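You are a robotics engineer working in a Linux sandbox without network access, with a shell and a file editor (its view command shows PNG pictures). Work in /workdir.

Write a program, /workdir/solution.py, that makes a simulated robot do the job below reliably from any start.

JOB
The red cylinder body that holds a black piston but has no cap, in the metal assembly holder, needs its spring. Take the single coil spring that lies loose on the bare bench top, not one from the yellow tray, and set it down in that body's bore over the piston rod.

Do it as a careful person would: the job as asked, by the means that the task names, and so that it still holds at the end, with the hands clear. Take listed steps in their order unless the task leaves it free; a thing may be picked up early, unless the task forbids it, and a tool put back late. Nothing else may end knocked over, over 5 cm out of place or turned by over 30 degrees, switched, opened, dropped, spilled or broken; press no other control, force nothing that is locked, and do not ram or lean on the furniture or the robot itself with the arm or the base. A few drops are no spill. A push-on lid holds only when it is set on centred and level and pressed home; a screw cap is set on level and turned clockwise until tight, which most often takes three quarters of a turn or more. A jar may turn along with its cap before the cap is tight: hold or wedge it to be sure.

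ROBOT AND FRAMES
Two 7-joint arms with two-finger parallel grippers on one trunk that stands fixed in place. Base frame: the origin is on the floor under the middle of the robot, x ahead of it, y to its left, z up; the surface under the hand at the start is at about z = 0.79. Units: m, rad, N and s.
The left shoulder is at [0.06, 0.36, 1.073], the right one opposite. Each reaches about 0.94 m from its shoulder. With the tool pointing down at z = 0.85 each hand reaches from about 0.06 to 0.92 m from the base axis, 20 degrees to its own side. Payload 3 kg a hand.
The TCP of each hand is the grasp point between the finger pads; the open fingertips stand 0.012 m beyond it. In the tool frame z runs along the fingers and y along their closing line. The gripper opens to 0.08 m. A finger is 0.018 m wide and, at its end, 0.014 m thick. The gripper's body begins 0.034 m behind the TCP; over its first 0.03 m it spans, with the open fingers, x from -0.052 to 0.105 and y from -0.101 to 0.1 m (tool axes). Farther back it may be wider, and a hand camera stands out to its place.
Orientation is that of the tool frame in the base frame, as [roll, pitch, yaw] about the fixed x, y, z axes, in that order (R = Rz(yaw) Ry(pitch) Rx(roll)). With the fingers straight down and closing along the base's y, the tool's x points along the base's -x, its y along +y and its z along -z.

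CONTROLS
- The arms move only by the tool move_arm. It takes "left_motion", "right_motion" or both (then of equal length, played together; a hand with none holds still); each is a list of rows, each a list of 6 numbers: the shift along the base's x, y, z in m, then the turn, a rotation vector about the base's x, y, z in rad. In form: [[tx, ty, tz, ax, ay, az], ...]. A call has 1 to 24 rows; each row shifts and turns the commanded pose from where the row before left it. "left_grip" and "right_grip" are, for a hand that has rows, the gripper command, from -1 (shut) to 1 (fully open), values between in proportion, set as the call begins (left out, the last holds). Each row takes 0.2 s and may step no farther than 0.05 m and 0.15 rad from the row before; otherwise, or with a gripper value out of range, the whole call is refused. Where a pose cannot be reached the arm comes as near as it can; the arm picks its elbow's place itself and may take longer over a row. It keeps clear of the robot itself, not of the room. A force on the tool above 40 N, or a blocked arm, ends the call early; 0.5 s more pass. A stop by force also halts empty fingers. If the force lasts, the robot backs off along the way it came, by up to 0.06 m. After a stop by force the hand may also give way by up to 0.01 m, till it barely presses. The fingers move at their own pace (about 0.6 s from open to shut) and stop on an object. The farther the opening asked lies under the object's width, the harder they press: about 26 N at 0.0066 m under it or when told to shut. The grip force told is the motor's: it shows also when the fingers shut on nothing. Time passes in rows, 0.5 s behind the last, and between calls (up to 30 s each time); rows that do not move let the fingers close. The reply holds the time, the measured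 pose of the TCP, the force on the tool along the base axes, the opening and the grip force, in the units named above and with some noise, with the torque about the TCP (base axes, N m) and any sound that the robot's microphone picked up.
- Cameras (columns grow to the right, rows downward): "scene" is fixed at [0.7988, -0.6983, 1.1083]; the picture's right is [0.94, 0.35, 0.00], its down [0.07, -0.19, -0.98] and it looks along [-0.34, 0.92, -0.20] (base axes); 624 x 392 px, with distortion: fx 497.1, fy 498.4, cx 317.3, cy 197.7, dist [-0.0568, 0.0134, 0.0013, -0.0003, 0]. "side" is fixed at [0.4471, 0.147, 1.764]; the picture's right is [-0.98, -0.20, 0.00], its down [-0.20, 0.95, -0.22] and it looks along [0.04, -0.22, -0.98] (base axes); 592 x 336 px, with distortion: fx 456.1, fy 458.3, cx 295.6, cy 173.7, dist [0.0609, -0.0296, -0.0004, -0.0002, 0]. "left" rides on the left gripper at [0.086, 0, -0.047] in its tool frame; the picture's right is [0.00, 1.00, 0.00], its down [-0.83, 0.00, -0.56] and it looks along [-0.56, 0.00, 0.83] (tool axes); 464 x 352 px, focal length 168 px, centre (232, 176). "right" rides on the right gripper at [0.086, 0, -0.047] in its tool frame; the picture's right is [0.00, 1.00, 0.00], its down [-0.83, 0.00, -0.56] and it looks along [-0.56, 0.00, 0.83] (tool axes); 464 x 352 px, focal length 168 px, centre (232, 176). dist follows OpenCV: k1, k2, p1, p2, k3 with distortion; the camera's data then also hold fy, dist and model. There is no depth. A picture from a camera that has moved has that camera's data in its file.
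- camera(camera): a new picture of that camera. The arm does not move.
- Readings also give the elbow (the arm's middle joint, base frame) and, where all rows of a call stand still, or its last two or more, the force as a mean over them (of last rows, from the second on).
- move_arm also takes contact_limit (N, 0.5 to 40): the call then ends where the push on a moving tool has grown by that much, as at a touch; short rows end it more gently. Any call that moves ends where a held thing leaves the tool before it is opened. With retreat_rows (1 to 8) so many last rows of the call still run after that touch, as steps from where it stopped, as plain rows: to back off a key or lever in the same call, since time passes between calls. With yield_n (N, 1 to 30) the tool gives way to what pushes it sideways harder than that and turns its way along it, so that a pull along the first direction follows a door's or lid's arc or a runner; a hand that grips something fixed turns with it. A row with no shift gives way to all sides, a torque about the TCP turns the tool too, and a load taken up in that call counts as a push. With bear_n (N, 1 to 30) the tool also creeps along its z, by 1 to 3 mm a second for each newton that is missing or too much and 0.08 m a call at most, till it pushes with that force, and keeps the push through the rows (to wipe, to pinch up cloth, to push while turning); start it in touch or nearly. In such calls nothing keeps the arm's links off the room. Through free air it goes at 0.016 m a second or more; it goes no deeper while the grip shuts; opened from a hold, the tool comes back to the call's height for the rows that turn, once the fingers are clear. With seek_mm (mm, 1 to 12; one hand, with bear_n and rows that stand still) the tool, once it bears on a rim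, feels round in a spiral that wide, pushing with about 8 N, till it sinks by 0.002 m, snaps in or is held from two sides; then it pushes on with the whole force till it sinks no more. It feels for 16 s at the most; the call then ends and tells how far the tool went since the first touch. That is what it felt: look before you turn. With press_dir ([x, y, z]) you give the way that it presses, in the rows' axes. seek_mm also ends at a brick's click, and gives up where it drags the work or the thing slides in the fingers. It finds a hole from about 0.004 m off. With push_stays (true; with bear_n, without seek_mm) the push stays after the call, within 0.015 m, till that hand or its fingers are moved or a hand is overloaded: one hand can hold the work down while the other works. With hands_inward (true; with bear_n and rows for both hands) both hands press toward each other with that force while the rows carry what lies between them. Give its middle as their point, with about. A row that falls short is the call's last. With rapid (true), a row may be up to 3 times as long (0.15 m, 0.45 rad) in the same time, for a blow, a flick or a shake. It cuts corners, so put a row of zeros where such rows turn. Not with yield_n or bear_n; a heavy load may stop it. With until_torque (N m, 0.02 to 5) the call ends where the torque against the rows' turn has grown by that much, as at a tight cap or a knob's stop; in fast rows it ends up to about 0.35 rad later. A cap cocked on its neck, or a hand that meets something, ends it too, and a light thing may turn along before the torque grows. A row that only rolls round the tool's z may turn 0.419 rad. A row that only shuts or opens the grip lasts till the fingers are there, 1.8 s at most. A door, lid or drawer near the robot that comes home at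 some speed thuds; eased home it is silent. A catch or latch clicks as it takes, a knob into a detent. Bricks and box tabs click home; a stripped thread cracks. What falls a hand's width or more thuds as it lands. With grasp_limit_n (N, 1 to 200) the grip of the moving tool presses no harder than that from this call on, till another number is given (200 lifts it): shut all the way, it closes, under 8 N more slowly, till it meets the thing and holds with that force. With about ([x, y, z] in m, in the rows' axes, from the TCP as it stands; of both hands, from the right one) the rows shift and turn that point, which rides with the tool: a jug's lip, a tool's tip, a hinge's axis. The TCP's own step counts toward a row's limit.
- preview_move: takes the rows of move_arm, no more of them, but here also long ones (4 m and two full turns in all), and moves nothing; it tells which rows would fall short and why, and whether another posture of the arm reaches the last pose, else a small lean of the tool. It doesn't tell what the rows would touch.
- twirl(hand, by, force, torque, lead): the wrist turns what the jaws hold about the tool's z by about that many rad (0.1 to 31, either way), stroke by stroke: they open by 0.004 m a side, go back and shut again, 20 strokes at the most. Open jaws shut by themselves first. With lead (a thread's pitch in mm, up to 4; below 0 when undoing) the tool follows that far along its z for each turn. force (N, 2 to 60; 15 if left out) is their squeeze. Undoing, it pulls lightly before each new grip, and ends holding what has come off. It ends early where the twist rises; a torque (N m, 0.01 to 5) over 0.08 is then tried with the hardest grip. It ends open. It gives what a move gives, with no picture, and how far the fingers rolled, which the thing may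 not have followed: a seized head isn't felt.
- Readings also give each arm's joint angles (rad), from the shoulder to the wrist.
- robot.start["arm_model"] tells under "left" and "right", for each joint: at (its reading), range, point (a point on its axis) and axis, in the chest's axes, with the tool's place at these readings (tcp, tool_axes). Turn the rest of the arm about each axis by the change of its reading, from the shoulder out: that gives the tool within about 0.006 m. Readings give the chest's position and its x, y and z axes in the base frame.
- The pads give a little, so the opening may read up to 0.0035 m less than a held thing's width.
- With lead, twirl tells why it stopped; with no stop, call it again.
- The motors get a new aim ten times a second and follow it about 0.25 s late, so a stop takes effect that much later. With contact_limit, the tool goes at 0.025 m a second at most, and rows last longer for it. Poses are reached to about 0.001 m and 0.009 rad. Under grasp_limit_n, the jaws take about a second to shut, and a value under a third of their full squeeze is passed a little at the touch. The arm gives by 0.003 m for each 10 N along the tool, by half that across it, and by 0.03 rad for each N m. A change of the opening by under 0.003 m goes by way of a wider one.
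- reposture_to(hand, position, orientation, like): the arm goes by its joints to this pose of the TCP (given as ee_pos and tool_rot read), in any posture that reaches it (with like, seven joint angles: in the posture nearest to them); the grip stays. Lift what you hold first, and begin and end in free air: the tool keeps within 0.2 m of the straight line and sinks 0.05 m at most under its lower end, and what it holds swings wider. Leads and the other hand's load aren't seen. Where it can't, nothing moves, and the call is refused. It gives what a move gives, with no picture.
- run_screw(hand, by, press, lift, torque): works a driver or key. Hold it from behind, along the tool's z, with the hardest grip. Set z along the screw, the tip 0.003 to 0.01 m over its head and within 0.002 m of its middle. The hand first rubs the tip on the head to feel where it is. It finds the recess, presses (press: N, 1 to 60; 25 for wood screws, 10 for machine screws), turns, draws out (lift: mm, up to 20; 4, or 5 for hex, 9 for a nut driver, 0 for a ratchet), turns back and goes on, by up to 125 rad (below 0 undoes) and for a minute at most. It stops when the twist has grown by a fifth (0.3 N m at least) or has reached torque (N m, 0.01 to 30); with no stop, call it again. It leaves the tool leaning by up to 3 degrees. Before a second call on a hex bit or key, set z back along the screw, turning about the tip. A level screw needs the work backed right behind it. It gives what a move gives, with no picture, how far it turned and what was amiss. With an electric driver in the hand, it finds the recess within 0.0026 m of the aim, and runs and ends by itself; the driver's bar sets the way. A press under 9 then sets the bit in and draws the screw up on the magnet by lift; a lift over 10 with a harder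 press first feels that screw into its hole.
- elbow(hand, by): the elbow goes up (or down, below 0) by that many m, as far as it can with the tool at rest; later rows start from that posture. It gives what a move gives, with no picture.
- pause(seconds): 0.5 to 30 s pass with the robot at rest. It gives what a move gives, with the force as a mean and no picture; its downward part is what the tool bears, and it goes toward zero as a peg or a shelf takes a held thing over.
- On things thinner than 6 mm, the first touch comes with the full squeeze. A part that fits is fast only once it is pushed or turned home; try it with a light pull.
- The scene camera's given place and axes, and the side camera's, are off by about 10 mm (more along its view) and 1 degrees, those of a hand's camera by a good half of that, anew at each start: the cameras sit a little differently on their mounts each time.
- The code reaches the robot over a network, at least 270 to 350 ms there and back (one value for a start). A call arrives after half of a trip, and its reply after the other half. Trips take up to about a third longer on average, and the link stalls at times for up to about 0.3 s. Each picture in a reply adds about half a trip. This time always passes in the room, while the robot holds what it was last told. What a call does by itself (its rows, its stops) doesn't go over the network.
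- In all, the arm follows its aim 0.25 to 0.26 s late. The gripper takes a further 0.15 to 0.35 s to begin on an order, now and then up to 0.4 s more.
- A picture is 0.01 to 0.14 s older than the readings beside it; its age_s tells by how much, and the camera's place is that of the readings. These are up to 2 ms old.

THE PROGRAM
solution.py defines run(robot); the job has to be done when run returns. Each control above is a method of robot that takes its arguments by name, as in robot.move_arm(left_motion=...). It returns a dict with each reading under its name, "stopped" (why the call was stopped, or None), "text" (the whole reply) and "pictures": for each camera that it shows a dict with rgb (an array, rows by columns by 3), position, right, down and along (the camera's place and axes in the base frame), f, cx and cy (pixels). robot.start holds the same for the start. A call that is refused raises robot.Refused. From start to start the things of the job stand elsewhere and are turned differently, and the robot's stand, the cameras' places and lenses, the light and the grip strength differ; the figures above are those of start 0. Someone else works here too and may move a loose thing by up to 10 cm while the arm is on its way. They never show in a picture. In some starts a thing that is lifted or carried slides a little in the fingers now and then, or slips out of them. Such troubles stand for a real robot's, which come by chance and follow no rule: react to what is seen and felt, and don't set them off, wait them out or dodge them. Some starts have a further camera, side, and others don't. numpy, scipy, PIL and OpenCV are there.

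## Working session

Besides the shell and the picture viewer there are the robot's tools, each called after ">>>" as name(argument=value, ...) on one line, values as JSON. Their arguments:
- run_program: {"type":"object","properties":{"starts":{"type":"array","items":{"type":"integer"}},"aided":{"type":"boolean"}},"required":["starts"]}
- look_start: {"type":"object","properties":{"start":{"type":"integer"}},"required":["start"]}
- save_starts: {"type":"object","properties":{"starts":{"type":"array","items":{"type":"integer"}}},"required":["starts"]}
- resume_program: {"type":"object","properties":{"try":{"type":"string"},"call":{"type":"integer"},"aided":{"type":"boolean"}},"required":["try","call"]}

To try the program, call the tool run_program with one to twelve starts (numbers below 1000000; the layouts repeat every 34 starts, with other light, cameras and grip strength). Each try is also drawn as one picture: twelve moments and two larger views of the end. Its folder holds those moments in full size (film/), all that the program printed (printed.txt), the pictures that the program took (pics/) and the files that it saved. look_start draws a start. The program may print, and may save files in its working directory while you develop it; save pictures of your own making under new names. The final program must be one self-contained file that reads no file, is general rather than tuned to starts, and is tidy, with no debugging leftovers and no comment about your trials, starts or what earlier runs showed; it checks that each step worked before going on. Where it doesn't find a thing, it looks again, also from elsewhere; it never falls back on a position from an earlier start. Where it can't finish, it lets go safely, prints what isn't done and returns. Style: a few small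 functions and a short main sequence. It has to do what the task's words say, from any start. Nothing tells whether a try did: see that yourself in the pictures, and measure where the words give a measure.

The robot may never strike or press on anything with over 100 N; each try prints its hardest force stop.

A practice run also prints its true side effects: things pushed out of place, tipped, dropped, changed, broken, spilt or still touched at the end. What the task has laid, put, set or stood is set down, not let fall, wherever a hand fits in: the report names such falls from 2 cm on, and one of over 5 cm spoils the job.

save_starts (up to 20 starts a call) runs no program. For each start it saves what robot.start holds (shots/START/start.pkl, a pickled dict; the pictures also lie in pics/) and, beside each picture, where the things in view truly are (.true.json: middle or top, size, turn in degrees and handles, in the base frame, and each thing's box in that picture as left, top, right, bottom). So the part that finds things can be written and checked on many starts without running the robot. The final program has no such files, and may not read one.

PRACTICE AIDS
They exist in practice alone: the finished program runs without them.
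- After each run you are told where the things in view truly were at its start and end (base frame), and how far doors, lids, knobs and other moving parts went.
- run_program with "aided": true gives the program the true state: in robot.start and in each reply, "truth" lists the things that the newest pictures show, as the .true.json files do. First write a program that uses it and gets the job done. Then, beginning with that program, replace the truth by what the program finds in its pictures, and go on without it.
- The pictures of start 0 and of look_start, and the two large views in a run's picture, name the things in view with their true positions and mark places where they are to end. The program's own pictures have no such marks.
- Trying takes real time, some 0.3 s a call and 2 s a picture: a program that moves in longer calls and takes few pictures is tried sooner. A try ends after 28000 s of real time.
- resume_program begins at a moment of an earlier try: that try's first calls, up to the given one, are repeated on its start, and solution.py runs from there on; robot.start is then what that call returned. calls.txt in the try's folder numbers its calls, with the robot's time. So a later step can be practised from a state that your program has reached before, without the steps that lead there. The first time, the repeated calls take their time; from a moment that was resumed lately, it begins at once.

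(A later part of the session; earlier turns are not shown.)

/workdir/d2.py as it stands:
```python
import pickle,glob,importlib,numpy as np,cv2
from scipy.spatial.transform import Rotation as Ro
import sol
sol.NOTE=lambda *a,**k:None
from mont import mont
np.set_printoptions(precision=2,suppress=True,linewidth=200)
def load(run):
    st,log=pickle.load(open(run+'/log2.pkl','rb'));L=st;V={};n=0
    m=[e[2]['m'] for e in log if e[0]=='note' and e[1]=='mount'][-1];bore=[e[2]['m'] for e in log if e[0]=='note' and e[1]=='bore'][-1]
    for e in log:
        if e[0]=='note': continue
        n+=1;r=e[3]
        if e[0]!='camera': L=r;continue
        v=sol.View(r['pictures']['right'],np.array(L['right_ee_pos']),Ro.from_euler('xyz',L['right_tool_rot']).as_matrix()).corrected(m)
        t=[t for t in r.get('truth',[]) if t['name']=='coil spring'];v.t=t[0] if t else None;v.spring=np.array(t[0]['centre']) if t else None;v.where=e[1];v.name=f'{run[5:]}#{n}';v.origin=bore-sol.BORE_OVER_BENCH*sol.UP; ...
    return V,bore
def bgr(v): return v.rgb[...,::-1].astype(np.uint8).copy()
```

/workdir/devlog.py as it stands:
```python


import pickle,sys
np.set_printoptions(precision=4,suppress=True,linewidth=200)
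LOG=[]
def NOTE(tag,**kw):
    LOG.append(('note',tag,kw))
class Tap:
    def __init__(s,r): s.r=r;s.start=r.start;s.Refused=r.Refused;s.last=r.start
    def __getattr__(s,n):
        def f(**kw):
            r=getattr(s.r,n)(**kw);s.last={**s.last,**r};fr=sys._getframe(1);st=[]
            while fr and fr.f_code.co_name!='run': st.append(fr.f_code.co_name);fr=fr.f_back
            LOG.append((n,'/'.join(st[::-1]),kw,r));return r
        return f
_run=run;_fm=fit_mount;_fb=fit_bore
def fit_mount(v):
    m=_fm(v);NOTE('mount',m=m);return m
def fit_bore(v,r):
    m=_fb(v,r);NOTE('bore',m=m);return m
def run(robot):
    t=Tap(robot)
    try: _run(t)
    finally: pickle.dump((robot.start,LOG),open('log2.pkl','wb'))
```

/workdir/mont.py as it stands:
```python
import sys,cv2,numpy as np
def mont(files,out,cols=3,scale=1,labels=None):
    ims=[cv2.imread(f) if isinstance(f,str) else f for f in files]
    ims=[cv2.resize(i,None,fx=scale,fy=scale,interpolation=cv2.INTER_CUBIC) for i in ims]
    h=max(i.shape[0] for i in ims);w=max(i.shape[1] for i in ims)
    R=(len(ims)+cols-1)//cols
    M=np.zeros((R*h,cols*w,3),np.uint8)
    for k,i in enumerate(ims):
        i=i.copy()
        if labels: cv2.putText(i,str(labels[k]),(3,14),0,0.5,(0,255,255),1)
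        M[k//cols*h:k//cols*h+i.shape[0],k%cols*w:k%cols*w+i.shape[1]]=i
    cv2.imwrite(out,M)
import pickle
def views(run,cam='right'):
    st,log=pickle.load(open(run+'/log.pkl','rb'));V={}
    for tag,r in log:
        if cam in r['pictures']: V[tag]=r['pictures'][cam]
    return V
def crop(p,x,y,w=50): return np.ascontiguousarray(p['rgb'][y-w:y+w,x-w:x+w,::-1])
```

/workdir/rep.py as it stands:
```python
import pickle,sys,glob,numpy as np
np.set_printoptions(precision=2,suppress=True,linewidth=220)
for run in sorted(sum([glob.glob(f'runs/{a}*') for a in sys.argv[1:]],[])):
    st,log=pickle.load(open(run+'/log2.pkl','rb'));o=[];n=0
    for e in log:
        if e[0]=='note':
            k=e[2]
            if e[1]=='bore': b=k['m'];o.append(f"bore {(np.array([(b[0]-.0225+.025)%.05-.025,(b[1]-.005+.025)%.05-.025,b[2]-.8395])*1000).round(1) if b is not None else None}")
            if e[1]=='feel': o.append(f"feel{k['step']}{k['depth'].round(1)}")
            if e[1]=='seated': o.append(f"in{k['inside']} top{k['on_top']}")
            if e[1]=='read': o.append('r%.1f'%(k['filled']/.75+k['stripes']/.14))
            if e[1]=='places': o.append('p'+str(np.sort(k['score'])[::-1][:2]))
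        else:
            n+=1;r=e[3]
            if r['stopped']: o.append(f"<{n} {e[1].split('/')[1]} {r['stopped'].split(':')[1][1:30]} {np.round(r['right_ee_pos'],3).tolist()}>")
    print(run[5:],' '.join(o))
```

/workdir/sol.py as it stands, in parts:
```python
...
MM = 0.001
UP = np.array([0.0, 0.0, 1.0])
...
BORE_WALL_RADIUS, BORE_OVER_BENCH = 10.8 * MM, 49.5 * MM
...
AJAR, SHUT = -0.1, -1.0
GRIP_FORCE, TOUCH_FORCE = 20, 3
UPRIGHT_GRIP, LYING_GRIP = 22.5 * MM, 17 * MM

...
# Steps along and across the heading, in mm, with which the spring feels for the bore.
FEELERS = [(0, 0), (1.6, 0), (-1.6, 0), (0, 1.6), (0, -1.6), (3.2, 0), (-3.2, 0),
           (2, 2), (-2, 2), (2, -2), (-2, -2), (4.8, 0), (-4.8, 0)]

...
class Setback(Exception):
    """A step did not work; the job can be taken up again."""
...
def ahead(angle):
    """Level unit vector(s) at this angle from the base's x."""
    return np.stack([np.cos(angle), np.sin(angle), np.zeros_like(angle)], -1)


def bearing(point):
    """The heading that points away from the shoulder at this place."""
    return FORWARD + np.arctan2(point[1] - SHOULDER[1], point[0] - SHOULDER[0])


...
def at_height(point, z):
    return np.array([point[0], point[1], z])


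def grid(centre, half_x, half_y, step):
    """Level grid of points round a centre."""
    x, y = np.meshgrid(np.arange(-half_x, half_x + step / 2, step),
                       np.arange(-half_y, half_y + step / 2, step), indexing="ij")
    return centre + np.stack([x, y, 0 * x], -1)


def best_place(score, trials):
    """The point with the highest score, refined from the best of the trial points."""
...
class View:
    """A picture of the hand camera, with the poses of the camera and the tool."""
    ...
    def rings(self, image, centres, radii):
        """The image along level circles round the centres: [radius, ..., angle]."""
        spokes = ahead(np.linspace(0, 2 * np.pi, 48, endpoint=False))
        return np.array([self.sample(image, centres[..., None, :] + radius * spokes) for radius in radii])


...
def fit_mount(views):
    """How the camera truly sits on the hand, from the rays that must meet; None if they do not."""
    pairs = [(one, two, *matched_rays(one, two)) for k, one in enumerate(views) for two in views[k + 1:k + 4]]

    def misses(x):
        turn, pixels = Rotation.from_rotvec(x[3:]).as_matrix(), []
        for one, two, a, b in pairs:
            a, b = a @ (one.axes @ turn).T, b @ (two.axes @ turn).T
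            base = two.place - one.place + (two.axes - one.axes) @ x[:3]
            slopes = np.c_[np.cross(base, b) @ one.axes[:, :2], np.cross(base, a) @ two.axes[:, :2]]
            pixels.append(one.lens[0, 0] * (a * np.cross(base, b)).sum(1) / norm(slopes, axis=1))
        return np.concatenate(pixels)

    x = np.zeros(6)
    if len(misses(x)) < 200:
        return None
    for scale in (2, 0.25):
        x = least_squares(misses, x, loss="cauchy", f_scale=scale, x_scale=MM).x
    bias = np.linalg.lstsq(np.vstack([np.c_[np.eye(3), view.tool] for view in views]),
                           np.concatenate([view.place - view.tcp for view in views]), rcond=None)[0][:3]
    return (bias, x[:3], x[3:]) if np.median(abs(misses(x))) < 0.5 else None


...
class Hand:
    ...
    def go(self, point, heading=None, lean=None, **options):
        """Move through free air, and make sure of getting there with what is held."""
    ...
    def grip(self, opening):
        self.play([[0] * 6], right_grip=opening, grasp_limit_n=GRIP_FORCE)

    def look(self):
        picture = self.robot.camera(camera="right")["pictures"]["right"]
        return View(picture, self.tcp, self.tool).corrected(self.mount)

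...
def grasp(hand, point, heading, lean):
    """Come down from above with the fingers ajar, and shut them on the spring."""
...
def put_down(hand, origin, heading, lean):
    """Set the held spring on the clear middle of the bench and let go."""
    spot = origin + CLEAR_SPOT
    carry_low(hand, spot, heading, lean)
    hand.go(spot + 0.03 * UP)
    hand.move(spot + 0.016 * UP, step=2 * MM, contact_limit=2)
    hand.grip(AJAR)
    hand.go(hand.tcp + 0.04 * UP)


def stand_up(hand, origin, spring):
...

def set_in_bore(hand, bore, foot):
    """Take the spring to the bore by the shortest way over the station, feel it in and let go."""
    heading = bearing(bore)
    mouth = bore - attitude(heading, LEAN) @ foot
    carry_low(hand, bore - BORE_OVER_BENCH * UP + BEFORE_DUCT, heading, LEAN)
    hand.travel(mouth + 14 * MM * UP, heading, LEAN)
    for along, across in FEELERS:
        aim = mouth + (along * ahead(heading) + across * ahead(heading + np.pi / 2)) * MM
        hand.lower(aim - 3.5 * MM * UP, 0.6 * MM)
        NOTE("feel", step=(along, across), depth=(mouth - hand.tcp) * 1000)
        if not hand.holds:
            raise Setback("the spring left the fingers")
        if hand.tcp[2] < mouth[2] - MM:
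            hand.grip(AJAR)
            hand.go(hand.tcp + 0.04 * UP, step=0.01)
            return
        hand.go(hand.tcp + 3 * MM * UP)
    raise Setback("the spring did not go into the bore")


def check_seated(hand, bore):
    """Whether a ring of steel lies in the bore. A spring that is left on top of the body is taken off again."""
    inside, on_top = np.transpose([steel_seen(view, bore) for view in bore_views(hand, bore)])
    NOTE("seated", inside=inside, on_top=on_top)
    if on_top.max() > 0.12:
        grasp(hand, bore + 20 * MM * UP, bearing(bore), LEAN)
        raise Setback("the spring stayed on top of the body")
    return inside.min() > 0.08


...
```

>>> run_program(starts=[14,12,13,22,18,2,31,21,15,9,23,17], aided=true)

```text
start 14: the program ran to its end; ended at 25 s after 13 calls; force stops 0; side effects: none; picture: runs/014_start14/film.png
truly, at the start (base frame, m): coil spring middle [0.472, 0.069, 0.798], turned -13.0 degrees; holder body bore top [0.872, -0.045, 0.82], turned -90.0 degrees; wide-bore cylinder body middle [0.731, 0.318, 0.972], turned 10.0 degrees; workpiece pallet middle [0.784, 0.35, 0.947], turned -90.0 degrees
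truly, at the end (base frame, m): coil spring middle [0.512, 0.128, 0.798], turned -10.0 degrees; holder body bore top [0.872, -0.045, 0.82], turned -90.0 degrees; wide-bore cylinder body middle [0.731, 0.318, 0.972], turned 10.0 degrees; workpiece pallet middle [0.784, 0.35, 0.947], turned -90.0 degrees; fallen cylinder cap middle [0.766, -0.112, 0.795], turned -70.0 degrees; wide-bore cylinder body middle [0.872, -0.045, 0.829], turned -75.0 degrees; wide piston middle [0.873, -0.045, 0.831], turned -90.0 degrees
the fingers touched something on the way down to the spring (array([0.512, 0.128, 0.798]), 0)

start 12: the program ran to its end; ended at 29 s after 16 calls; force stops 0; side effects: none; picture: runs/014_start12/film.png
truly, at the start (base frame, m): coil spring middle [0.518, -0.047, 0.798], turned 100.0 degrees; holder body bore top [0.822, -0.095, 0.82], turned -90.0 degrees; wide-bore cylinder body middle [0.681, 0.268, 0.972], turned 10.0 degrees; workpiece pallet middle [0.735, 0.3, 0.947], turned -90.0 degrees; cap feed button middle [0.59, -0.595, 0.84], slid to -0.0 (shut 0.0, open 0.004); fallen cylinder cap middle [0.716, -0.162, 0.795], turned -70.0 degrees; belt switch middle [0.653, -0.595, 0.849], turned to 0.0 degrees (shut -50.0, open 50.0); spring feed button middle [0.59, -0.647, 0.84], slid to -0.0 (shut 0.0, open 0.004)
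truly, at the end (base frame, m): coil spring middle [0.44, 0.003, 0.798], turned 121.0 degrees; holder body bore top [0.822, -0.095, 0.82], turned -90.0 degrees; fallen cylinder cap middle [0.716, -0.162, 0.795], turned -70.0 degrees; wide-bore cylinder body middle [0.681, 0.268, 0.972], turned 10.0 degrees; wide-bore cylinder body middle [0.822, -0.095, 0.829], turned -75.0 degrees; wide piston middle [0.822, -0.095, 0.831], turned -90.0 degrees; workpiece pallet middle [0.735, 0.3, 0.947], turned -90.0 degrees
truly, parts that move: cap feed button slides from 0 (shut) to 4 (open) mm: -0 at the start, -0 to -0 on the way, -0 at the end; belt switch turns from -50 (shut) to 50 (open) degrees: 0 at the start, 0 to 0 on the way, 0 at the end; spring feed button slides from 0 (shut) to 4 (open) mm: -0 at the start, -0 to -0 on the way, -0 at the end; spring shuttle slides from 0 (shut) to 69 (open) mm: 0 at the start, 0 to 0 on the way, 0 at the end; right clamp knob turns from 0 (shut) to 90 (open) degrees: 0 at the start, 0 to 0 on the way, 0 at the end; station cabinet left door turns from 0 (shut) to 88 (open) degrees: 0 at the start, 0 to 0 on the way, 0 at the end
the fingers did not catch the spring (array([0.44 , 0.003, 0.798]), 0)

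start 13: the program ran to its end; ended at 75 s after 42 calls; force stops 0; side effects: none; picture: runs/014_start13/film.png
truly, at the start (base frame, m): coil spring middle [0.44, 0.011, 0.798], turned -71.0 degrees; holder body bore top [0.822, -0.045, 0.82], turned -90.0 degrees; wide-bore cylinder body middle [0.681, 0.318, 0.972], turned 10.0 degrees; workpiece pallet middle [0.735, 0.35, 0.947], turned -90.0 degrees; fallen cylinder cap middle [0.716, -0.112, 0.795], turned -70.0 degrees; cap feed button middle [0.59, -0.545, 0.84], slid to -0.0 (shut 0.0, open 0.004); workpiece pallet middle [0.908, 0.35, 0.947], turned -90.0 degrees; belt switch middle [0.653, -0.545, 0.849], turned to 0.0 degrees (shut -50.0, open 50.0)
truly, at the end (base frame, m): coil spring middle [0.44, -0.051, 0.798], turned -83.0 degrees; holder body bore top [0.822, -0.045, 0.82], turned -90.0 degrees; fallen cylinder cap middle [0.716, -0.112, 0.795], turned -70.0 degrees; wide-bore cylinder body middle [0.822, -0.045, 0.829], turned -75.0 degrees; wide piston middle [0.822, -0.045, 0.831], turned -90.0 degrees; wide-bore cylinder body middle [0.681, 0.318, 0.972], turned 10.0 degrees
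truly, parts that move: cap feed button slides from 0 (shut) to 4 (open) mm: -0 at the start, -0 to -0 on the way, -0 at the end; belt switch turns from -50 (shut) to 50 (open) degrees: 0 at the start, 0 to 0 on the way, 0 at the end; spring feed button slides from 0 (shut) to 4 (open) mm: -0 at the start, -0 to -0 on the way, -0 at the end; air valve turns from 0 (shut) to 90 (open) degrees: 90 at the start, 90 to 90 on the way, 90 at the end; spring shuttle slides from 0 (shut) to 69 (open) mm: 0 at the start, 0 to 0 on the way, 0 at the end; test button slides from 0 (shut) to 4 (open) mm: -0 at the start, -0 to -0 on the way, -0 at the end

start 22: the program ran to its end; ended at 37 s after 20 calls; force stops 0; side effects: none; picture: runs/014_start22/film.png
truly, at the start (base frame, m): coil spring middle [0.501, 0.079, 0.798], turned -33.0 degrees; holder body bore top [0.822, -0.045, 0.82], turned -90.0 degrees; wide-bore cylinder body middle [0.681, 0.318, 0.972], turned 10.0 degrees; workpiece pallet middle [0.735, 0.35, 0.947], turned -90.0 degrees; fallen cylinder cap middle [0.716, -0.112, 0.795], turned -70.0 degrees; workpiece pallet middle [0.908, 0.35, 0.947], turned -90.0 degrees; wide-bore cylinder body middle [0.822, -0.045, 0.829], turned -75.0 degrees; wide piston middle [0.822, -0.045, 0.831], turned -90.0 degrees; cap feed button middle [0.59, -0.545, 0.84], slid to -0.0 (shut 0.0, open 0.004); spring shuttle middle [0.855, -0.264, 0.81], slid to 0.0 (shut 0.0, open 0.069)
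truly, at the end (base frame, m): coil spring middle [0.45, -0.121, 0.799], turned -31.0 degrees; holder body bore top [0.822, -0.045, 0.82], turned -90.0 degrees; fallen cylinder cap middle [0.716, -0.112, 0.795], turned -70.0 degrees; wide-bore cylinder body middle [0.822, -0.045, 0.829], turned -75.0 degrees; wide piston middle [0.822, -0.045, 0.831], turned -90.0 degrees; wide-bore cylinder body middle [0.681, 0.318, 0.972], turned 10.0 degrees
truly, parts that move: cap feed button slides from 0 (shut) to 4 (open) mm: -0 at the start, -0 to -0 on the way, -0 at the end; spring shuttle slides from 0 (shut) to 69 (open) mm: 0 at the start, 0 to 0 on the way, 0 at the end; right clamp knob turns from 0 (shut) to 90 (open) degrees: 0 at the start, 0 to 0 on the way, 0 at the end; left clamp knob turns from 0 (shut) to 90 (open) degrees: 0 at the start, 0 to 0 on the way, 0 at the end; belt switch turns from -50 (shut) to 50 (open) degrees: 0 at the start, 0 to 0 on the way, 0 at the end; spring feed button slides from 0 (shut) to 4 (open) mm: -0 at the start, -0 to -0 on the way, -0 at the end; air valve turns from 0 (shut) to 90 (open) degrees: 90 at the start, 90 to 90 on the way, 90 at the end
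the spring left the fingers (array([ 0.45 , -0.121,  0.799]), 90)

start 18: the program ran to its end; ended at 75 s after 42 calls; force stops 0; side effects: none; picture: runs/014_start18/film.png
truly, at the start (base frame, m): coil spring middle [0.336, -0.007, 0.798], turned -78.0 degrees; holder body bore top [0.822, -0.045, 0.82], turned -90.0 degrees; wide-bore cylinder body middle [0.681, 0.318, 0.972], turned 10.0 degrees; workpiece pallet middle [0.735, 0.35, 0.947], turned -90.0 degrees; fallen cylinder cap middle [0.716, -0.112, 0.795], turned -70.0 degrees; cap feed button middle [0.59, -0.545, 0.84], slid to -0.0 (shut 0.0, open 0.004); wide-bore cylinder body middle [0.822, -0.045, 0.829], turned -75.0 degrees; wide piston middle [0.822, -0.045, 0.831], turned -90.0 degrees; belt switch middle [0.653, -0.545, 0.849], turned to 0.0 degrees (shut -50.0, open 50.0); spring shuttle middle [0.855, -0.264, 0.81], slid to 0.0 (shut 0.0, open 0.069)
truly, at the end (base frame, m): coil spring middle [0.44, -0.05, 0.798], turned -38.0 degrees; holder body bore top [0.822, -0.045, 0.82], turned -90.0 degrees; fallen cylinder cap middle [0.716, -0.112, 0.795], turned -70.0 degrees; wide-bore cylinder body middle [0.822, -0.045, 0.829], turned -75.0 degrees; wide piston middle [0.822, -0.045, 0.831], turned -90.0 degrees; wide-bore cylinder body middle [0.681, 0.318, 0.972], turned 10.0 degrees
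truly, parts that move: cap feed button slides from 0 (shut) to 4 (open) mm: -0 at the start, -0 to -0 on the way, -0 at the end; belt switch turns from -50 (shut) to 50 (open) degrees: 0 at the start, 0 to 0 on the way, 0 at the end; spring shuttle slides from 0 (shut) to 69 (open) mm: 0 at the start, 0 to 0 on the way, 0 at the end; spring feed button slides from 0 (shut) to 4 (open) mm: -0 at the start, -0 to -0 on the way, -0 at the end; air valve turns from 0 (shut) to 90 (open) degrees: 90 at the start, 90 to 90 on the way, 90 at the end; test button slides from 0 (shut) to 4 (open) mm: -0 at the start, -0 to -0 on the way, -0 at the end

start 2: the program ran to its end; ended at 33 s after 17 calls; force stops 0; side effects: none; picture: runs/014_start2/film.png
truly, at the start (base frame, m): coil spring middle [0.512, -0.059, 0.798], turned -2.0 degrees; holder body bore top [0.822, -0.045, 0.82], turned -90.0 degrees; wide-bore cylinder body middle [0.681, 0.318, 0.972], turned 10.0 degrees; workpiece pallet middle [0.735, 0.35, 0.947], turned -90.0 degrees; cap feed button middle [0.59, -0.545, 0.84], slid to -0.0 (shut 0.0, open 0.004); workpiece pallet middle [0.908, 0.35, 0.947], turned -90.0 degrees; fallen cylinder cap middle [0.716, -0.112, 0.795], turned -70.0 degrees; wide-bore cylinder body middle [0.822, -0.045, 0.829], turned -75.0 degrees; wide piston middle [0.822, -0.045, 0.831], turned -90.0 degrees; belt switch middle [0.653, -0.545, 0.849], turned to 0.0 degrees (shut -50.0, open 50.0); left clamp knob middle [0.913, 0.243, 0.805], turned to 0.0 degrees (shut 0.0, open 90.0); right clamp knob middle [0.92, 0.192, 0.805], turned to 0.0 degrees (shut 0.0, open 90.0); spring feed button middle [0.59, -0.597, 0.84], slid to -0.0 (shut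 0.0, open 0.004); air valve middle [0.653, -0.609, 0.849], turned to 90.0 degrees (shut 0.0, open 90.0); spring shuttle middle [0.855, -0.264, 0.81], slid to 0.0 (shut 0.0, open 0.069)
truly, at the end (base frame, m): coil spring middle [0.501, -0.062, 0.798], turned -11.0 degrees; holder body bore top [0.822, -0.045, 0.82], turned -90.0 degrees; fallen cylinder cap middle [0.716, -0.112, 0.795], turned -70.0 degrees; wide-bore cylinder body middle [0.822, -0.045, 0.829], turned -75.0 degrees; wide piston middle [0.822, -0.045, 0.831], turned -90.0 degrees; wide-bore cylinder body middle [0.681, 0.318, 0.972], turned 10.0 degrees; spring shuttle middle [0.855, -0.264, 0.81], slid to 0.0 (shut 0.0, open 0.069)
truly, parts that move: cap feed button slides from 0 (shut) to 4 (open) mm: -0 at the start, -0 to -0 on the way, -0 at the end; belt switch turns from -50 (shut) to 50 (open) degrees: 0 at the start, 0 to 0 on the way, 0 at the end; left clamp knob turns from 0 (shut) to 90 (open) degrees: 0 at the start, 0 to 0 on the way, 0 at the end; right clamp knob turns from 0 (shut) to 90 (open) degrees: 0 at the start, 0 to 0 on the way, 0 at the end; spring feed button slides from 0 (shut) to 4 (open) mm: -0 at the start, -0 to -0 on the way, -0 at the end; air valve turns from 0 (shut) to 90 (open) degrees: 90 at the start, 90 to 90 on the way, 90 at the end; spring shuttle slides from 0 (shut) to 69 (open) mm: 0 at the start, 0 to 0 on the way, 0 at the end
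the spring left the fingers (array([ 0.501, -0.062,  0.798]), 0)

start 31: the program ran to its end; ended at 71 s after 40 calls; force stops 0; side effects: none; picture: runs/014_start31/film.png
truly, at the start (base frame, m): coil spring middle [0.584, -0.121, 0.798], turned -122.0 degrees; holder body bore top [0.872, -0.045, 0.82], turned -90.0 degrees; wide-bore cylinder body middle [0.731, 0.318, 0.972], turned 10.0 degrees; workpiece pallet middle [0.784, 0.35, 0.947], turned -90.0 degrees; wide-bore cylinder body middle [0.872, -0.045, 0.829], turned -75.0 degrees; wide piston middle [0.873, -0.045, 0.831], turned -90.0 degrees; workpiece pallet middle [0.958, 0.35, 0.947], turned -90.0 degrees; cap feed button middle [0.64, -0.545, 0.84], slid to -0.0 (shut 0.0, open 0.004); fallen cylinder cap middle [0.766, -0.112, 0.795], turned -70.0 degrees; right clamp knob middle [0.97, 0.192, 0.805], turned to 0.0 degrees (shut 0.0, open 90.0); left clamp knob middle [0.963, 0.243, 0.805], turned to 0.0 degrees (shut 0.0, open 90.0); belt switch middle [0.703, -0.545, 0.849], turned to 0.0 degrees (shut -50.0, open 50.0); spring feed button middle [0.64, -0.597, 0.84], slid to -0.0 (shut 0.0, open 0.004); air valve middle [0.703, -0.609, 0.849], turned to 90.0 degrees (shut 0.0, open 90.0); spring shuttle middle [0.905, -0.264, 0.81], slid to 0.0 (shut 0.0, open 0.069); test button middle [0.64, -0.649, 0.84], slid to -0.0 (shut 0.0, open 0.004)
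truly, at the end (base frame, m): coil spring middle [0.39, -0.208, 0.799], turned -76.0 degrees; holder body bore top [0.872, -0.045, 0.82], turned -90.0 degrees; fallen cylinder cap middle [0.766, -0.112, 0.795], turned -70.0 degrees
truly, parts that move: cap feed button slides from 0 (shut) to 4 (open) mm: -0 at the start, -0 to -0 on the way, -0 at the end; right clamp knob turns from 0 (shut) to 90 (open) degrees: 0 at the start, 0 to 0 on the way, 0 at the end; left clamp knob turns from 0 (shut) to 90 (open) degrees: 0 at the start, 0 to 0 on the way, 0 at the end; belt switch turns from -50 (shut) to 50 (open) degrees: 0 at the start, 0 to 0 on the way, 0 at the end; spring feed button slides from 0 (shut) to 4 (open) mm: -0 at the start, -0 to -0 on the way, -0 at the end; air valve turns from 0 (shut) to 90 (open) degrees: 90 at the start, 90 to 90 on the way, 90 at the end; spring shuttle slides from 0 (shut) to 69 (open) mm: 0 at the start, 0 to 0 on the way, 0 at the end; test button slides from 0 (shut) to 4 (open) mm: -0 at the start, -0 to -0 on the way, -0 at the end
the spring left the fingers (array([ 0.39 , -0.208,  0.799]), 90)

start 21: the program ran to its end; ended at 76 s after 42 calls; force stops 0; side effects: none; picture: runs/014_start21/film.png
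truly, at the start (base frame, m): coil spring middle [0.289, 0.033, 0.798], turned -70.0 degrees; holder body bore top [0.822, -0.045, 0.82], turned -90.0 degrees; wide-bore cylinder body middle [0.681, 0.318, 0.972], turned 10.0 degrees; workpiece pallet middle [0.735, 0.35, 0.947], turned -90.0 degrees; fallen cylinder cap middle [0.716, -0.112, 0.795], turned -70.0 degrees; wide-bore cylinder body middle [0.822, -0.045, 0.829], turned -75.0 degrees; wide piston middle [0.822, -0.045, 0.831], turned -90.0 degrees; spring shuttle middle [0.855, -0.264, 0.81], slid to 0.0 (shut 0.0, open 0.069)
truly, at the end (base frame, m): coil spring middle [0.443, -0.05, 0.798], turned -28.0 degrees; holder body bore top [0.822, -0.045, 0.82], turned -90.0 degrees; fallen cylinder cap middle [0.716, -0.112, 0.795], turned -70.0 degrees; wide-bore cylinder body middle [0.822, -0.045, 0.829], turned -75.0 degrees; wide piston middle [0.822, -0.045, 0.831], turned -90.0 degrees; wide-bore cylinder body middle [0.681, 0.318, 0.972], turned 10.0 degrees
truly, parts that move: spring shuttle slides from 0 (shut) to 69 (open) mm: 0 at the start, 0 to 0 on the way, 0 at the end; cap feed button slides from 0 (shut) to 4 (open) mm: -0 at the start, -0 to -0 on the way, -0 at the end; belt switch turns from -50 (shut) to 50 (open) degrees: 0 at the start, 0 to 0 on the way, 0 at the end; spring feed button slides from 0 (shut) to 4 (open) mm: -0 at the start, -0 to -0 on the way, -0 at the end; air valve turns from 0 (shut) to 90 (open) degrees: 90 at the start, 90 to 90 on the way, 90 at the end; test button slides from 0 (shut) to 4 (open) mm: -0 at the start, -0 to -0 on the way, -0 at the end

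start 15: the program ran to its end; ended at 29 s after 16 calls; force stops 0; side effects: none; picture: runs/014_start15/film.png
truly, at the start (base frame, m): coil spring middle [0.513, 0.116, 0.798], turned -30.0 degrees; holder body bore top [0.822, -0.045, 0.82], turned -90.0 degrees; wide-bore cylinder body middle [0.681, 0.318, 0.972], turned 10.0 degrees; workpiece pallet middle [0.735, 0.35, 0.947], turned -90.0 degrees; fallen cylinder cap middle [0.716, -0.112, 0.795], turned -70.0 degrees; cap feed button middle [0.59, -0.545, 0.84], slid to -0.0 (shut 0.0, open 0.004); belt switch middle [0.653, -0.545, 0.849], turned to 0.0 degrees (shut -50.0, open 50.0); workpiece pallet middle [0.908, 0.35, 0.947], turned -90.0 degrees; spring shuttle middle [0.855, -0.264, 0.81], slid to 0.0 (shut 0.0, open 0.069); spring feed button middle [0.59, -0.597, 0.84], slid to -0.0 (shut 0.0, open 0.004); wide-bore cylinder body middle [0.822, -0.045, 0.829], turned -75.0 degrees; wide piston middle [0.822, -0.045, 0.831], turned -90.0 degrees; air valve middle [0.653, -0.609, 0.849], turned to 90.0 degrees (shut 0.0, open 90.0)
truly, at the end (base frame, m): coil spring middle [0.426, 0.164, 0.798], turned -25.0 degrees; holder body bore top [0.822, -0.045, 0.82], turned -90.0 degrees; wide-bore cylinder body middle [0.681, 0.318, 0.972], turned 10.0 degrees; workpiece pallet middle [0.735, 0.35, 0.947], turned -90.0 degrees; fallen cylinder cap middle [0.716, -0.112, 0.795], turned -70.0 degrees; wide-bore cylinder body middle [0.822, -0.045, 0.829], turned -75.0 degrees; wide piston middle [0.822, -0.045, 0.831], turned -90.0 degrees
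truly, parts that move: cap feed button slides from 0 (shut) to 4 (open) mm: -0 at the start, -0 to -0 on the way, -0 at the end; belt switch turns from -50 (shut) to 50 (open) degrees: 0 at the start, 0 to 0 on the way, 0 at the end; spring shuttle slides from 0 (shut) to 69 (open) mm: 0 at the start, 0 to 0 on the way, 0 at the end; spring feed button slides from 0 (shut) to 4 (open) mm: -0 at the start, -0 to -0 on the way, -0 at the end; air valve turns from 0 (shut) to 90 (open) degrees: 90 at the start, 90 to 90 on the way, 90 at the end; right clamp knob turns from 0 (shut) to 90 (open) degrees: 0 at the start, 0 to 0 on the way, 0 at the end; left clamp knob turns from 0 (shut) to 90 (open) degrees: 0 at the start, 0 to 0 on the way, 0 at the end
the fingers did not catch the spring (array([0.426, 0.164, 0.798]), 0)

start 9: the program ran to its end; ended at 36 s after 20 calls; force stops 0; side effects: none; picture: runs/014_start9/film.png
truly, at the start (base frame, m): coil spring middle [0.418, -0.142, 0.798], turned 80.0 degrees; holder body bore top [0.872, -0.045, 0.82], turned -90.0 degrees; wide-bore cylinder body middle [0.731, 0.318, 0.972], turned 10.0 degrees; workpiece pallet middle [0.785, 0.35, 0.947], turned -90.0 degrees; cap feed button middle [0.64, -0.545, 0.84], slid to -0.0 (shut 0.0, open 0.004); belt switch middle [0.703, -0.545, 0.849], turned to 0.0 degrees (shut -50.0, open 50.0); spring feed button middle [0.64, -0.597, 0.84], slid to -0.0 (shut 0.0, open 0.004); air valve middle [0.703, -0.609, 0.849], turned to 90.0 degrees (shut 0.0, open 90.0); test button middle [0.64, -0.649, 0.84], slid to -0.0 (shut 0.0, open 0.004); main switch middle [0.703, -0.673, 0.849], turned to 90.0 degrees (shut 0.0, open 90.0); fallen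 cylinder cap middle [0.766, -0.112, 0.795], turned -70.0 degrees; reset button middle [0.64, -0.701, 0.84], slid to -0.0 (shut 0.0, open 0.004); spring shuttle middle [0.905, -0.264, 0.81], slid to 0.0 (shut 0.0, open 0.069)
truly, at the end (base frame, m): coil spring middle [0.429, -0.281, 0.799], turned 138.0 degrees; holder body bore top [0.872, -0.045, 0.82], turned -90.0 degrees; cap feed button middle [0.64, -0.545, 0.84], slid to -0.0 (shut 0.0, open 0.004); fallen cylinder cap middle [0.766, -0.112, 0.795], turned -70.0 degrees; belt switch middle [0.703, -0.545, 0.849], turned to 0.0 degrees (shut -50.0, open 50.0); spring feed button middle [0.64, -0.597, 0.84], slid to -0.0 (shut 0.0, open 0.004); air valve middle [0.703, -0.609, 0.849], turned to 90.0 degrees (shut 0.0, open 90.0)
truly, parts that move: cap feed button slides from 0 (shut) to 4 (open) mm: -0 at the start, -0 to -0 on the way, -0 at the end; belt switch turns from -50 (shut) to 50 (open) degrees: 0 at the start, 0 to 0 on the way, 0 at the end; spring feed button slides from 0 (shut) to 4 (open) mm: -0 at the start, -0 to -0 on the way, -0 at the end; air valve turns from 0 (shut) to 90 (open) degrees: 90 at the start, 90 to 90 on the way, 90 at the end; test button slides from 0 (shut) to 4 (open) mm: -0 at the start, -0 to -0 on the way, -0 at the end; main switch turns from 0 (shut) to 90 (open) degrees: 90 at the start, 90 to 90 on the way, 90 at the end; reset button slides from 0 (shut) to 4 (open) mm: -0 at the start, -0 to -0 on the way, -0 at the end; spring shuttle slides from 0 (shut) to 69 (open) mm: 0 at the start, 0 to 0 on the way, 0 at the end
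the spring left the fingers (array([ 0.445, -0.263,  0.807]), 39)

start 23: the program ran to its end; ended at 78 s after 42 calls; force stops 0; side effects: none; picture: runs/014_start23/film.png
truly, at the start (base frame, m): coil spring middle [0.31, -0.031, 0.798], turned 151.0 degrees; holder body bore top [0.822, -0.045, 0.82], turned -90.0 degrees; wide-bore cylinder body middle [0.681, 0.318, 0.972], turned 10.0 degrees; workpiece pallet middle [0.735, 0.35, 0.947], turned -90.0 degrees; fallen cylinder cap middle [0.716, -0.112, 0.795], turned -70.0 degrees; cap feed button middle [0.59, -0.545, 0.84], slid to -0.0 (shut 0.0, open 0.004); belt switch middle [0.653, -0.545, 0.849], turned to 0.0 degrees (shut -50.0, open 50.0); workpiece pallet middle [0.908, 0.35, 0.947], turned -90.0 degrees; spring feed button middle [0.59, -0.597, 0.84], slid to -0.0 (shut 0.0, open 0.004); spring shuttle middle [0.855, -0.264, 0.81], slid to 0.0 (shut 0.0, open 0.069); air valve middle [0.653, -0.609, 0.849], turned to 90.0 degrees (shut 0.0, open 90.0); wide-bore cylinder body middle [0.822, -0.045, 0.829], turned -75.0 degrees; wide piston middle [0.822, -0.045, 0.831], turned -90.0 degrees
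truly, at the end (base frame, m): coil spring middle [0.439, -0.048, 0.798], turned -148.0 degrees; holder body bore top [0.822, -0.045, 0.82], turned -90.0 degrees; fallen cylinder cap middle [0.716, -0.112, 0.795], turned -70.0 degrees; wide-bore cylinder body middle [0.822, -0.045, 0.829], turned -75.0 degrees; wide piston middle [0.822, -0.045, 0.831], turned -90.0 degrees; wide-bore cylinder body middle [0.681, 0.318, 0.972], turned 10.0 degrees
truly, parts that move: cap feed button slides from 0 (shut) to 4 (open) mm: -0 at the start, -0 to -0 on the way, -0 at the end; belt switch turns from -50 (shut) to 50 (open) degrees: 0 at the start, 0 to 0 on the way, 0 at the end; spring feed button slides from 0 (shut) to 4 (open) mm: -0 at the start, -0 to -0 on the way, -0 at the end; spring shuttle slides from 0 (shut) to 69 (open) mm: 0 at the start, 0 to 0 on the way, 0 at the end; air valve turns from 0 (shut) to 90 (open) degrees: 90 at the start, 90 to 90 on the way, 90 at the end; test button slides from 0 (shut) to 4 (open) mm: -0 at the start, -0 to -0 on the way, -0 at the end

start 17: the program ran to its end; ended at 36 s after 18 calls; force stops 0; side effects: none; picture: runs/014_start17/film.png
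truly, at the start (base frame, m): coil spring middle [0.402, -0.316, 0.798], turned -46.0 degrees; holder body bore top [0.872, -0.045, 0.82], turned -90.0 degrees; cap feed button middle [0.64, -0.545, 0.84], slid to -0.0 (shut 0.0, open 0.004); belt switch middle [0.703, -0.545, 0.849], turned to 0.0 degrees (shut -50.0, open 50.0); spring feed button middle [0.64, -0.597, 0.84], slid to -0.0 (shut 0.0, open 0.004); air valve middle [0.703, -0.609, 0.849], turned to 90.0 degrees (shut 0.0, open 90.0); test button middle [0.64, -0.649, 0.84], slid to -0.0 (shut 0.0, open 0.004); main switch middle [0.703, -0.673, 0.849], turned to 90.0 degrees (shut 0.0, open 90.0); reset button middle [0.64, -0.701, 0.84], slid to -0.0 (shut 0.0, open 0.004); emergency stop middle [0.698, -0.753, 0.862], slid to 0.0 (shut 0.0, open 0.008); tester guard lid middle [0.823, -0.67, 0.849], turned to -0.0 degrees (shut 0.0, open 100.0); wide-bore cylinder body middle [0.731, 0.318, 0.972], turned 10.0 degrees
truly, at the end (base frame, m): coil spring middle [0.488, -0.352, 0.798], turned -49.0 degrees; holder body bore top [0.872, -0.045, 0.82], turned -90.0 degrees; fallen cylinder cap middle [0.766, -0.112, 0.795], turned -70.0 degrees
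truly, parts that move: cap feed button slides from 0 (shut) to 4 (open) mm: -0 at the start, -0 to -0 on the way, -0 at the end; belt switch turns from -50 (shut) to 50 (open) degrees: 0 at the start, 0 to 0 on the way, 0 at the end; spring feed button slides from 0 (shut) to 4 (open) mm: -0 at the start, -0 to -0 on the way, -0 at the end; air valve turns from 0 (shut) to 90 (open) degrees: 90 at the start, 90 to 90 on the way, 90 at the end; test button slides from 0 (shut) to 4 (open) mm: -0 at the start, -0 to -0 on the way, -0 at the end; main switch turns from 0 (shut) to 90 (open) degrees: 90 at the start, 90 to 90 on the way, 90 at the end; reset button slides from 0 (shut) to 4 (open) mm: -0 at the start, -0 to -0 on the way, -0 at the end; emergency stop slides from 0 (shut) to 8 (open) mm: 0 at the start, 0 to 0 on the way, 0 at the end
the spring left the fingers (array([ 0.488, -0.352,  0.798]), 0)
```

```bash
cd /workdir && python t20.py 014
```

```text
014_start12 0 picks 0 s 
014_start13 2 picks 33 s 
014_start14 0 picks 0 s 
014_start15 0 picks 0 s 
014_start17 1 picks 2 s [pick1 LOST]
014_start18 2 picks 33 s 
014_start2 1 picks 0 s [pick1 LOST]
014_start21 2 picks 31 s 
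014_start22 1 picks 5 s [pick1 LOST]
014_start23 2 picks 34 s [pick2 [-0.8 -0.2 -2.5] tilt1 g16.6]
014_start31 2 picks 28 s [pick2 [ -1.9   0.5 -83.4] tilt1 g17.1] [pick2 LOST]
014_start9 1 picks 3 s [pick1 LOST]
```

```bash
cd /workdir && cat > t21.py <<'E'
from d2 import *
from sol import *
import sys
for run in sorted(glob.glob('runs/01[123]*')):
    V,bore=load(run)
    vs=[v for v in V.values() if 'measure_bore' in v.where]
    # height of the station by free triangulation of matched spots, per pair
    out=[]
    reds=[np.log(v.rgb[...,0]+12) for v in vs]
    cs=[]
    for v,red in zip(vs,reds):
        def score(c):
            i,w,o=v.rings(red,c,BORE_WALL_RADIUS+np.array([-2,0,2])*MM);return np.tanh(4*(w-np.maximum(i,o))).mean(-1)
        c=best_place(score,grid(at_height(bore,.8395),3*MM,3*MM,.5*MM));cs.append(((c-bore)@ahead(bearing(bore))*1000,score(c)))
    st,log=pickle.load(open(run+'/log2.pkl','rb'));m=[e[2]['m'] for e in log if e[0]=='note' and e[1]=='mount'][-1]
    print(run[5:],round((bore[2]-.8395)*1000,1),np.array(cs).T.round(2).tolist(),(m[0]*1000).round(1),(m[1]*1000).round(1),np.degrees(m[2]).round(2))
E
python t21.py
```

```text
011_start1 -2.2 [[0.66, 0.09, -0.89], [0.96, 1.0, 0.99]] [-0.3 -1.5  0.6] [ 1.9 -5.2 -0.4] [-0.53 -0.22 -0.64]
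011_start2 0.9 [[-0.17, -0.14, 0.19], [0.96, 0.99, 0.98]] [ 0.3  1.5 -0.8] [-3. -3. 14.] [-0.33  0.04  0.01]
011_start31 -0.5 [[0.17, -0.17, -0.38], [0.97, 1.0, 1.0]] [ 1.6 -0.7  0.8] [ 3.8 -3.7  0.7] [-0.35 -0.    0.2 ]
011_start4 0.5 [[-0.06, -0.05, 0.01], [0.95, 1.0, 0.99]] [-1.3 -0.6  0.1] [ 3.9  6.2 10.3] [-0.22 -0.48  0.21]
011_start6 0.0 [[0.09, -0.4, -0.02], [0.96, 1.0, 0.99]] [ 0.3 -1.3 -0.7] [-0.4 -1.1  9.2] [ 0.92  0.07 -0.24]
011_start7 0.5 [[-0.11, 0.07, -0.03], [0.9, 1.0, 1.0]] [ 1.3  0.9 -0.2] [ 3.7  8.1 -2.9] [ 0.09 -0.08 -0.59]
012_start10 0.2 [[0.01, -0.0, -0.12], [0.88, 0.98, 0.95]] [1.7 0.4 0.1] [-3.7 -0.9  1.4] [-0.23  0.45  0.55]
012_start12 0.4 [[0.0, -0.14, -0.02], [0.82, 0.97, 0.94]] [-0.8  0.6 -0.7] [ -1.7   5.2 -10.6] [0.02 0.12 0.11]
012_start13 -0.8 [[0.32, -0.16, -0.4], [0.95, 1.0, 0.99]] [-1.6  0.1  0.7] [ 4.1 -3.7 -5.6] [-0.25  0.4  -0.4 ]
012_start14 -1.3 [[0.42, -0.11, -0.56], [0.99, 1.0, 1.0]] [-0.7 -1.   0.3] [ 0.3  1.6 16.4] [ 0.47 -0.06 -0.03]
012_start15 -0.6 [[0.17, 0.04, -0.3], [0.98, 1.0, 1.0]] [-0.8 -1.3  0.5] [-5.8  7.2 -5.1] [-0.1   0.63  0.08]
012_start16 -0.3 [[0.16, -0.0, -0.24], [0.95, 1.0, 0.98]] [1.  0.9 0.2] [-1.8 -1.1 -1.1] [ 0.15  0.16 -0.43]
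012_start8 0.2 [[-0.03, 0.1, -0.22], [0.97, 1.0, 0.99]] [0.6 1.3 0.5] [-4.  -3.6 17.6] [ 0.01  0.32 -0.12]
012_start9 -0.1 [[0.11, -0.24, -0.08], [0.97, 1.0, 0.99]] [-0.5  1.3  0.1] [-2.3  4.2 -7.4] [-0.02 -0.17 -0.3 ]
013_start18 0.1 [[0.02, 0.08, -0.23], [0.92, 0.99, 0.97]] [-0.9 -1.2 -0.2] [-3.9 -2.3 -7.1] [-0.64  0.14  0.02]
013_start19 0.3 [[-0.03, 0.06, -0.09], [0.93, 1.0, 0.99]] [-1.2  0.9 -0.4] [ 0.1 -1.1 -5.4] [-0.47 -0.16  0.15]
013_start22 -2.3 [[0.9, -0.34, -0.79], [0.96, 1.0, 0.99]] [0.5 1.4 1.7] [ 0.4  4.7 -4.4] [ 0.66 -0.17  0.31]
013_start23 -0.1 [[0.17, -0.33, -0.27], [0.96, 1.0, 1.0]] [0.5 1.2 0.6] [-5.4 -0.3  8.1] [-0.24 -0.48 -0.04]
```

```bash
cd /workdir && cat > t22.py <<'E'
from d2 import *
from sol import *
first=True
for run in sorted(glob.glob('runs/01[123]*')):
    st,log=pickle.load(open(run+'/log2.pkl','rb'));L=st;vs=[];own=[]
    for e in log:
        if e[0]=='note': 
            if e[1]=='bore': bore=e[2]['m']
            continue
        r=e[3]
        if e[0]!='camera': L=r;continue
        if first: print(r.keys(),r['pictures']['right'].keys(),r['pictures']['right']['position'],r['pictures']['right']['right']);first=False
        vs.append(View(r['pictures']['right'],np.array(L['right_ee_pos']),Ro.from_euler('xyz',L['right_tool_rot']).as_matrix()))
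    def fit(vs):
        A=np.vstack([np.c_[np.eye(3),v.tool] for v in vs]);b=np.concatenate([v.place-v.tcp for v in vs]);x=np.linalg.lstsq(A,b,rcond=None)[0];return x*1000,(A@x-b).std()*1000
    a,b=fit(vs[:7]),fit(vs)
    v=View(st['pictures']['right'],np.array(st['right_ee_pos']),Ro.from_euler('xyz',st['right_tool_rot']).as_matrix())
    c=fit(vs[:7]+[v])
    print(run[5:],round((bore[2]-.8395)*1000,1),a[0].round(1),a[1].round(2),b[0].round(1),b[1].round(2),c[0][2].round(1))
E
python t22.py
```

```text
dict_keys(['stopped', 'text', 'taken', 'truth', 'pictures']) dict_keys(['position', 'right', 'down', 'along', 'f', 'cx', 'cy', 'age_s', 'rgb']) [ 0.48 -0.15  1.17] [0. 1. 0.]
011_start1 -2.2 [ -0.3  -1.5   0.6  85.7   0.  -47.1] 0.34 [ -0.2  -1.5   0.4  85.8  -0.  -47.2] 0.31 0.7
011_start2 0.9 [  0.3   1.5  -0.8  86.1   0.3 -48.3] 0.25 [  0.3   1.6  -0.3  86.    0.2 -48. ] 0.26 -0.5
011_start31 -0.5 [  1.6  -0.7   0.8  85.5  -0.1 -47. ] 0.2 [  1.8  -0.7   0.8  85.6   0.  -46.9] 0.35 0.4
011_start4 0.5 [ -1.3  -0.6   0.1  85.8   0.1 -47.4] 0.19 [ -1.4  -0.5   0.4  85.9   0.  -47.1] 0.31 0.0
011_start6 0.0 [  0.3  -1.3  -0.7  86.2   0.1 -48.3] 0.27 [  0.3  -1.2  -0.3  86.    0.1 -47.7] 0.28 -0.3
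011_start7 0.5 [  1.3   0.9  -0.2  86.8   0.1 -47.2] 0.26 [  1.3   1.   -0.1  86.9  -0.  -47.1] 0.28 -0.1
012_start10 0.2 [  1.7   0.4   0.1  85.9   0.3 -47.6] 0.21 [  1.7   0.5  -0.2  86.    0.2 -47.8] 0.23 0.0
012_start12 0.4 [ -0.8   0.6  -0.7  86.1   0.2 -48.1] 0.29 [ -0.8   0.8  -0.2  86.    0.1 -47.6] 0.29 -0.5
012_start13 -0.8 [ -1.6   0.1   0.7  85.7   0.1 -47. ] 0.32 [ -1.5  -0.    0.8  85.6   0.1 -46.9] 0.29 0.9
012_start14 -1.3 [ -0.7  -1.    0.3  85.5  -0.  -47.4] 0.38 [ -0.7  -0.8   0.4  85.6  -0.  -47.2] 0.38 -0.1
012_start15 -0.6 [ -0.8  -1.3   0.5  85.5   0.1 -47.1] 0.2 [ -0.8  -1.1  -0.   85.8   0.1 -47.4] 0.39 0.4
012_start16 -0.3 [  1.    0.9   0.2  85.7   0.  -47.4] 0.33 [  0.9   1.1   0.6  85.7  -0.1 -47.1] 0.3 0.0
012_start8 0.2 [  0.6   1.3   0.5  85.6   0.4 -47.1] 0.33 [  0.5   1.5   0.4  85.8   0.2 -47.1] 0.31 0.4
012_start9 -0.1 [ -0.5   1.3   0.1  86.    0.2 -47.3] 0.31 [ -0.5   1.2  -0.2  86.    0.1 -47.5] 0.33 0.3
013_start18 0.1 [ -0.9  -1.2  -0.2  86.1   0.2 -48. ] 0.36 [ -1.   -1.1  -0.   86.    0.2 -47.7] 0.26 -0.1
013_start19 0.3 [ -1.2   0.9  -0.4  85.9   0.1 -47.9] 0.17 [ -1.1   1.2   0.   86.1   0.1 -47.7] 0.28 -0.0
013_start22 -2.3 [  0.5   1.4   1.7  85.3   0.  -45.8] 0.21 [  0.5   1.3   1.3  85.4   0.  -46.3] 0.29 1.3
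013_start23 -0.1 [  0.5   1.2   0.6  85.5   0.1 -47.1] 0.22 [  0.6   1.3   0.6  85.6   0.1 -47. ] 0.31 0.3
```

```bash
cd /workdir && python - <<'E'
s=open('sol.py').read()
def rep(a,b):
    global s
    assert s.count(a)==1,a
    s=s.replace(a,b)
rep('''    bias = np.linalg.lstsq(np.vstack([np.c_[np.eye(3), view.tool] for view in views]),''',
'''    bias = np.linalg.lstsq(np.vstack([np.c_[np.diag([1, 1, 0]), view.tool] for view in views]),''')
rep("22.5 * MM, 17","21.5 * MM, 17")
rep('''FEELERS = [(0, 0), (1.6, 0), (-1.6, 0), (0, 1.6), (0, -1.6), (3.2, 0), (-3.2, 0),
           (2, 2), (-2, 2), (2, -2), (-2, -2), (4.8, 0), (-4.8, 0)]''','''FEELERS = [(0, 0), (1.6, 0), (-1.6, 0), (3.2, 0), (-3.2, 0), (0, 1.6), (0, -1.6),
           (4.8, 0), (-4.8, 0), (2, 2), (-2, 2), (2, -2), (-2, -2)]''')
rep('''contact_limit=2)
    hand.grip(AJAR)
    hand.go(hand.tcp + 0.04 * UP)
''','''contact_limit=2)
    hand.let_go()
''')
rep('''    def look(self):''','''    def let_go(self):
        self.grip(AJAR)
        self.go(self.tcp + 0.04 * UP, step=0.01)

    def look(self):''')
rep('''            hand.grip(AJAR)
            hand.go(hand.tcp + 0.04 * UP, step=0.01)
            return
''','''            return
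''')
rep('''def set_in_bore(hand, bore, foot):
    """Take the spring to the bore by the shortest way over the station, feel it in and let go."""''','''def bring_into_bore(hand, bore, foot):
    """Take the spring to the bore by the shortest way over the station, and feel its foot in."""''')
rep('''                set_in_bore(hand, bore, foot)
''','''                bring_into_bore(hand, bore, foot)
                hand.let_go()
''')
rep("mouth + 14 * MM * UP","mouth + 16 * MM * UP")
rep("aim - 3.5 * MM * UP","aim - 3.2 * MM * UP")
rep("on_top.max() > 0.12","np.median(on_top) > 0.17")
open('sol.py','w').write(s)
E
cat > dev_slide.py <<'E'


def tspring(hand):
    t=[t for t in hand.robot.last['truth'] if t['name']=='coil spring']
    return (np.array(t[0]['centre']),t[0]['tilt']) if t else (None,None)
_pu=pick_up;_bib=bring_into_bore;ST=dict(n=0,cur=None)
def pick_up(hand,o,c,h,lean,height):
    if height!=UPRIGHT_GRIP: return _pu(hand,o,c,h,lean,height)
    rs=np.random.RandomState(int(abs(hand.mount[1][2])*1e7)%1000+ST['n']);ST['n']+=1
    dx=rs.choice([-1,1])*rs.uniform(2.5,5);dz=rs.uniform(2,5);ST['cur']=(round(dx,1),round(dz,1))
    off=-dx*MM*ahead(h)+dz*MM*UP
    grasp(hand,at_height(c,o[2]+height)+off,h,lean)
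    return (at_height(c,o[2])+off-hand.tcp)@hand.tool*[1,0,1]
def bring_into_bore(hand,bore,foot):
    n=len(LOG)
    try: _bib(hand,bore,foot)
    finally:
        c,t=tspring(hand);print(ST['cur'],'feelers',sum(e[1]=='feel' for e in LOG[n:]),None if c is None else ((c-bore)*1000).round(1),t,hand.holds)
    if ST['n']<4: hand.go(hand.tcp+.015*UP);raise Setback('test')
E
cat sol.py dev_slide.py devlog.py > solution.py; sed -i 's/e\[1\].split(.\/.)\[1\]/e[1].split("\/")[1][:9]/' rep.py; sed -i "s/e\[1\].split(\"\/\")/e[1].split('\/')/" rep.py; python rep.py 013_start19
```

```text
013_start19 bore [-0.2  0.4  0.3] p[0.54 0.25] p[0.5] r1.1 p[0.56] r0.4 <45 lower the force on the tool changed [0.777, -0.045, 0.864]> <65 lower the force on the tool changed [0.776, -0.046, 0.865]>
```

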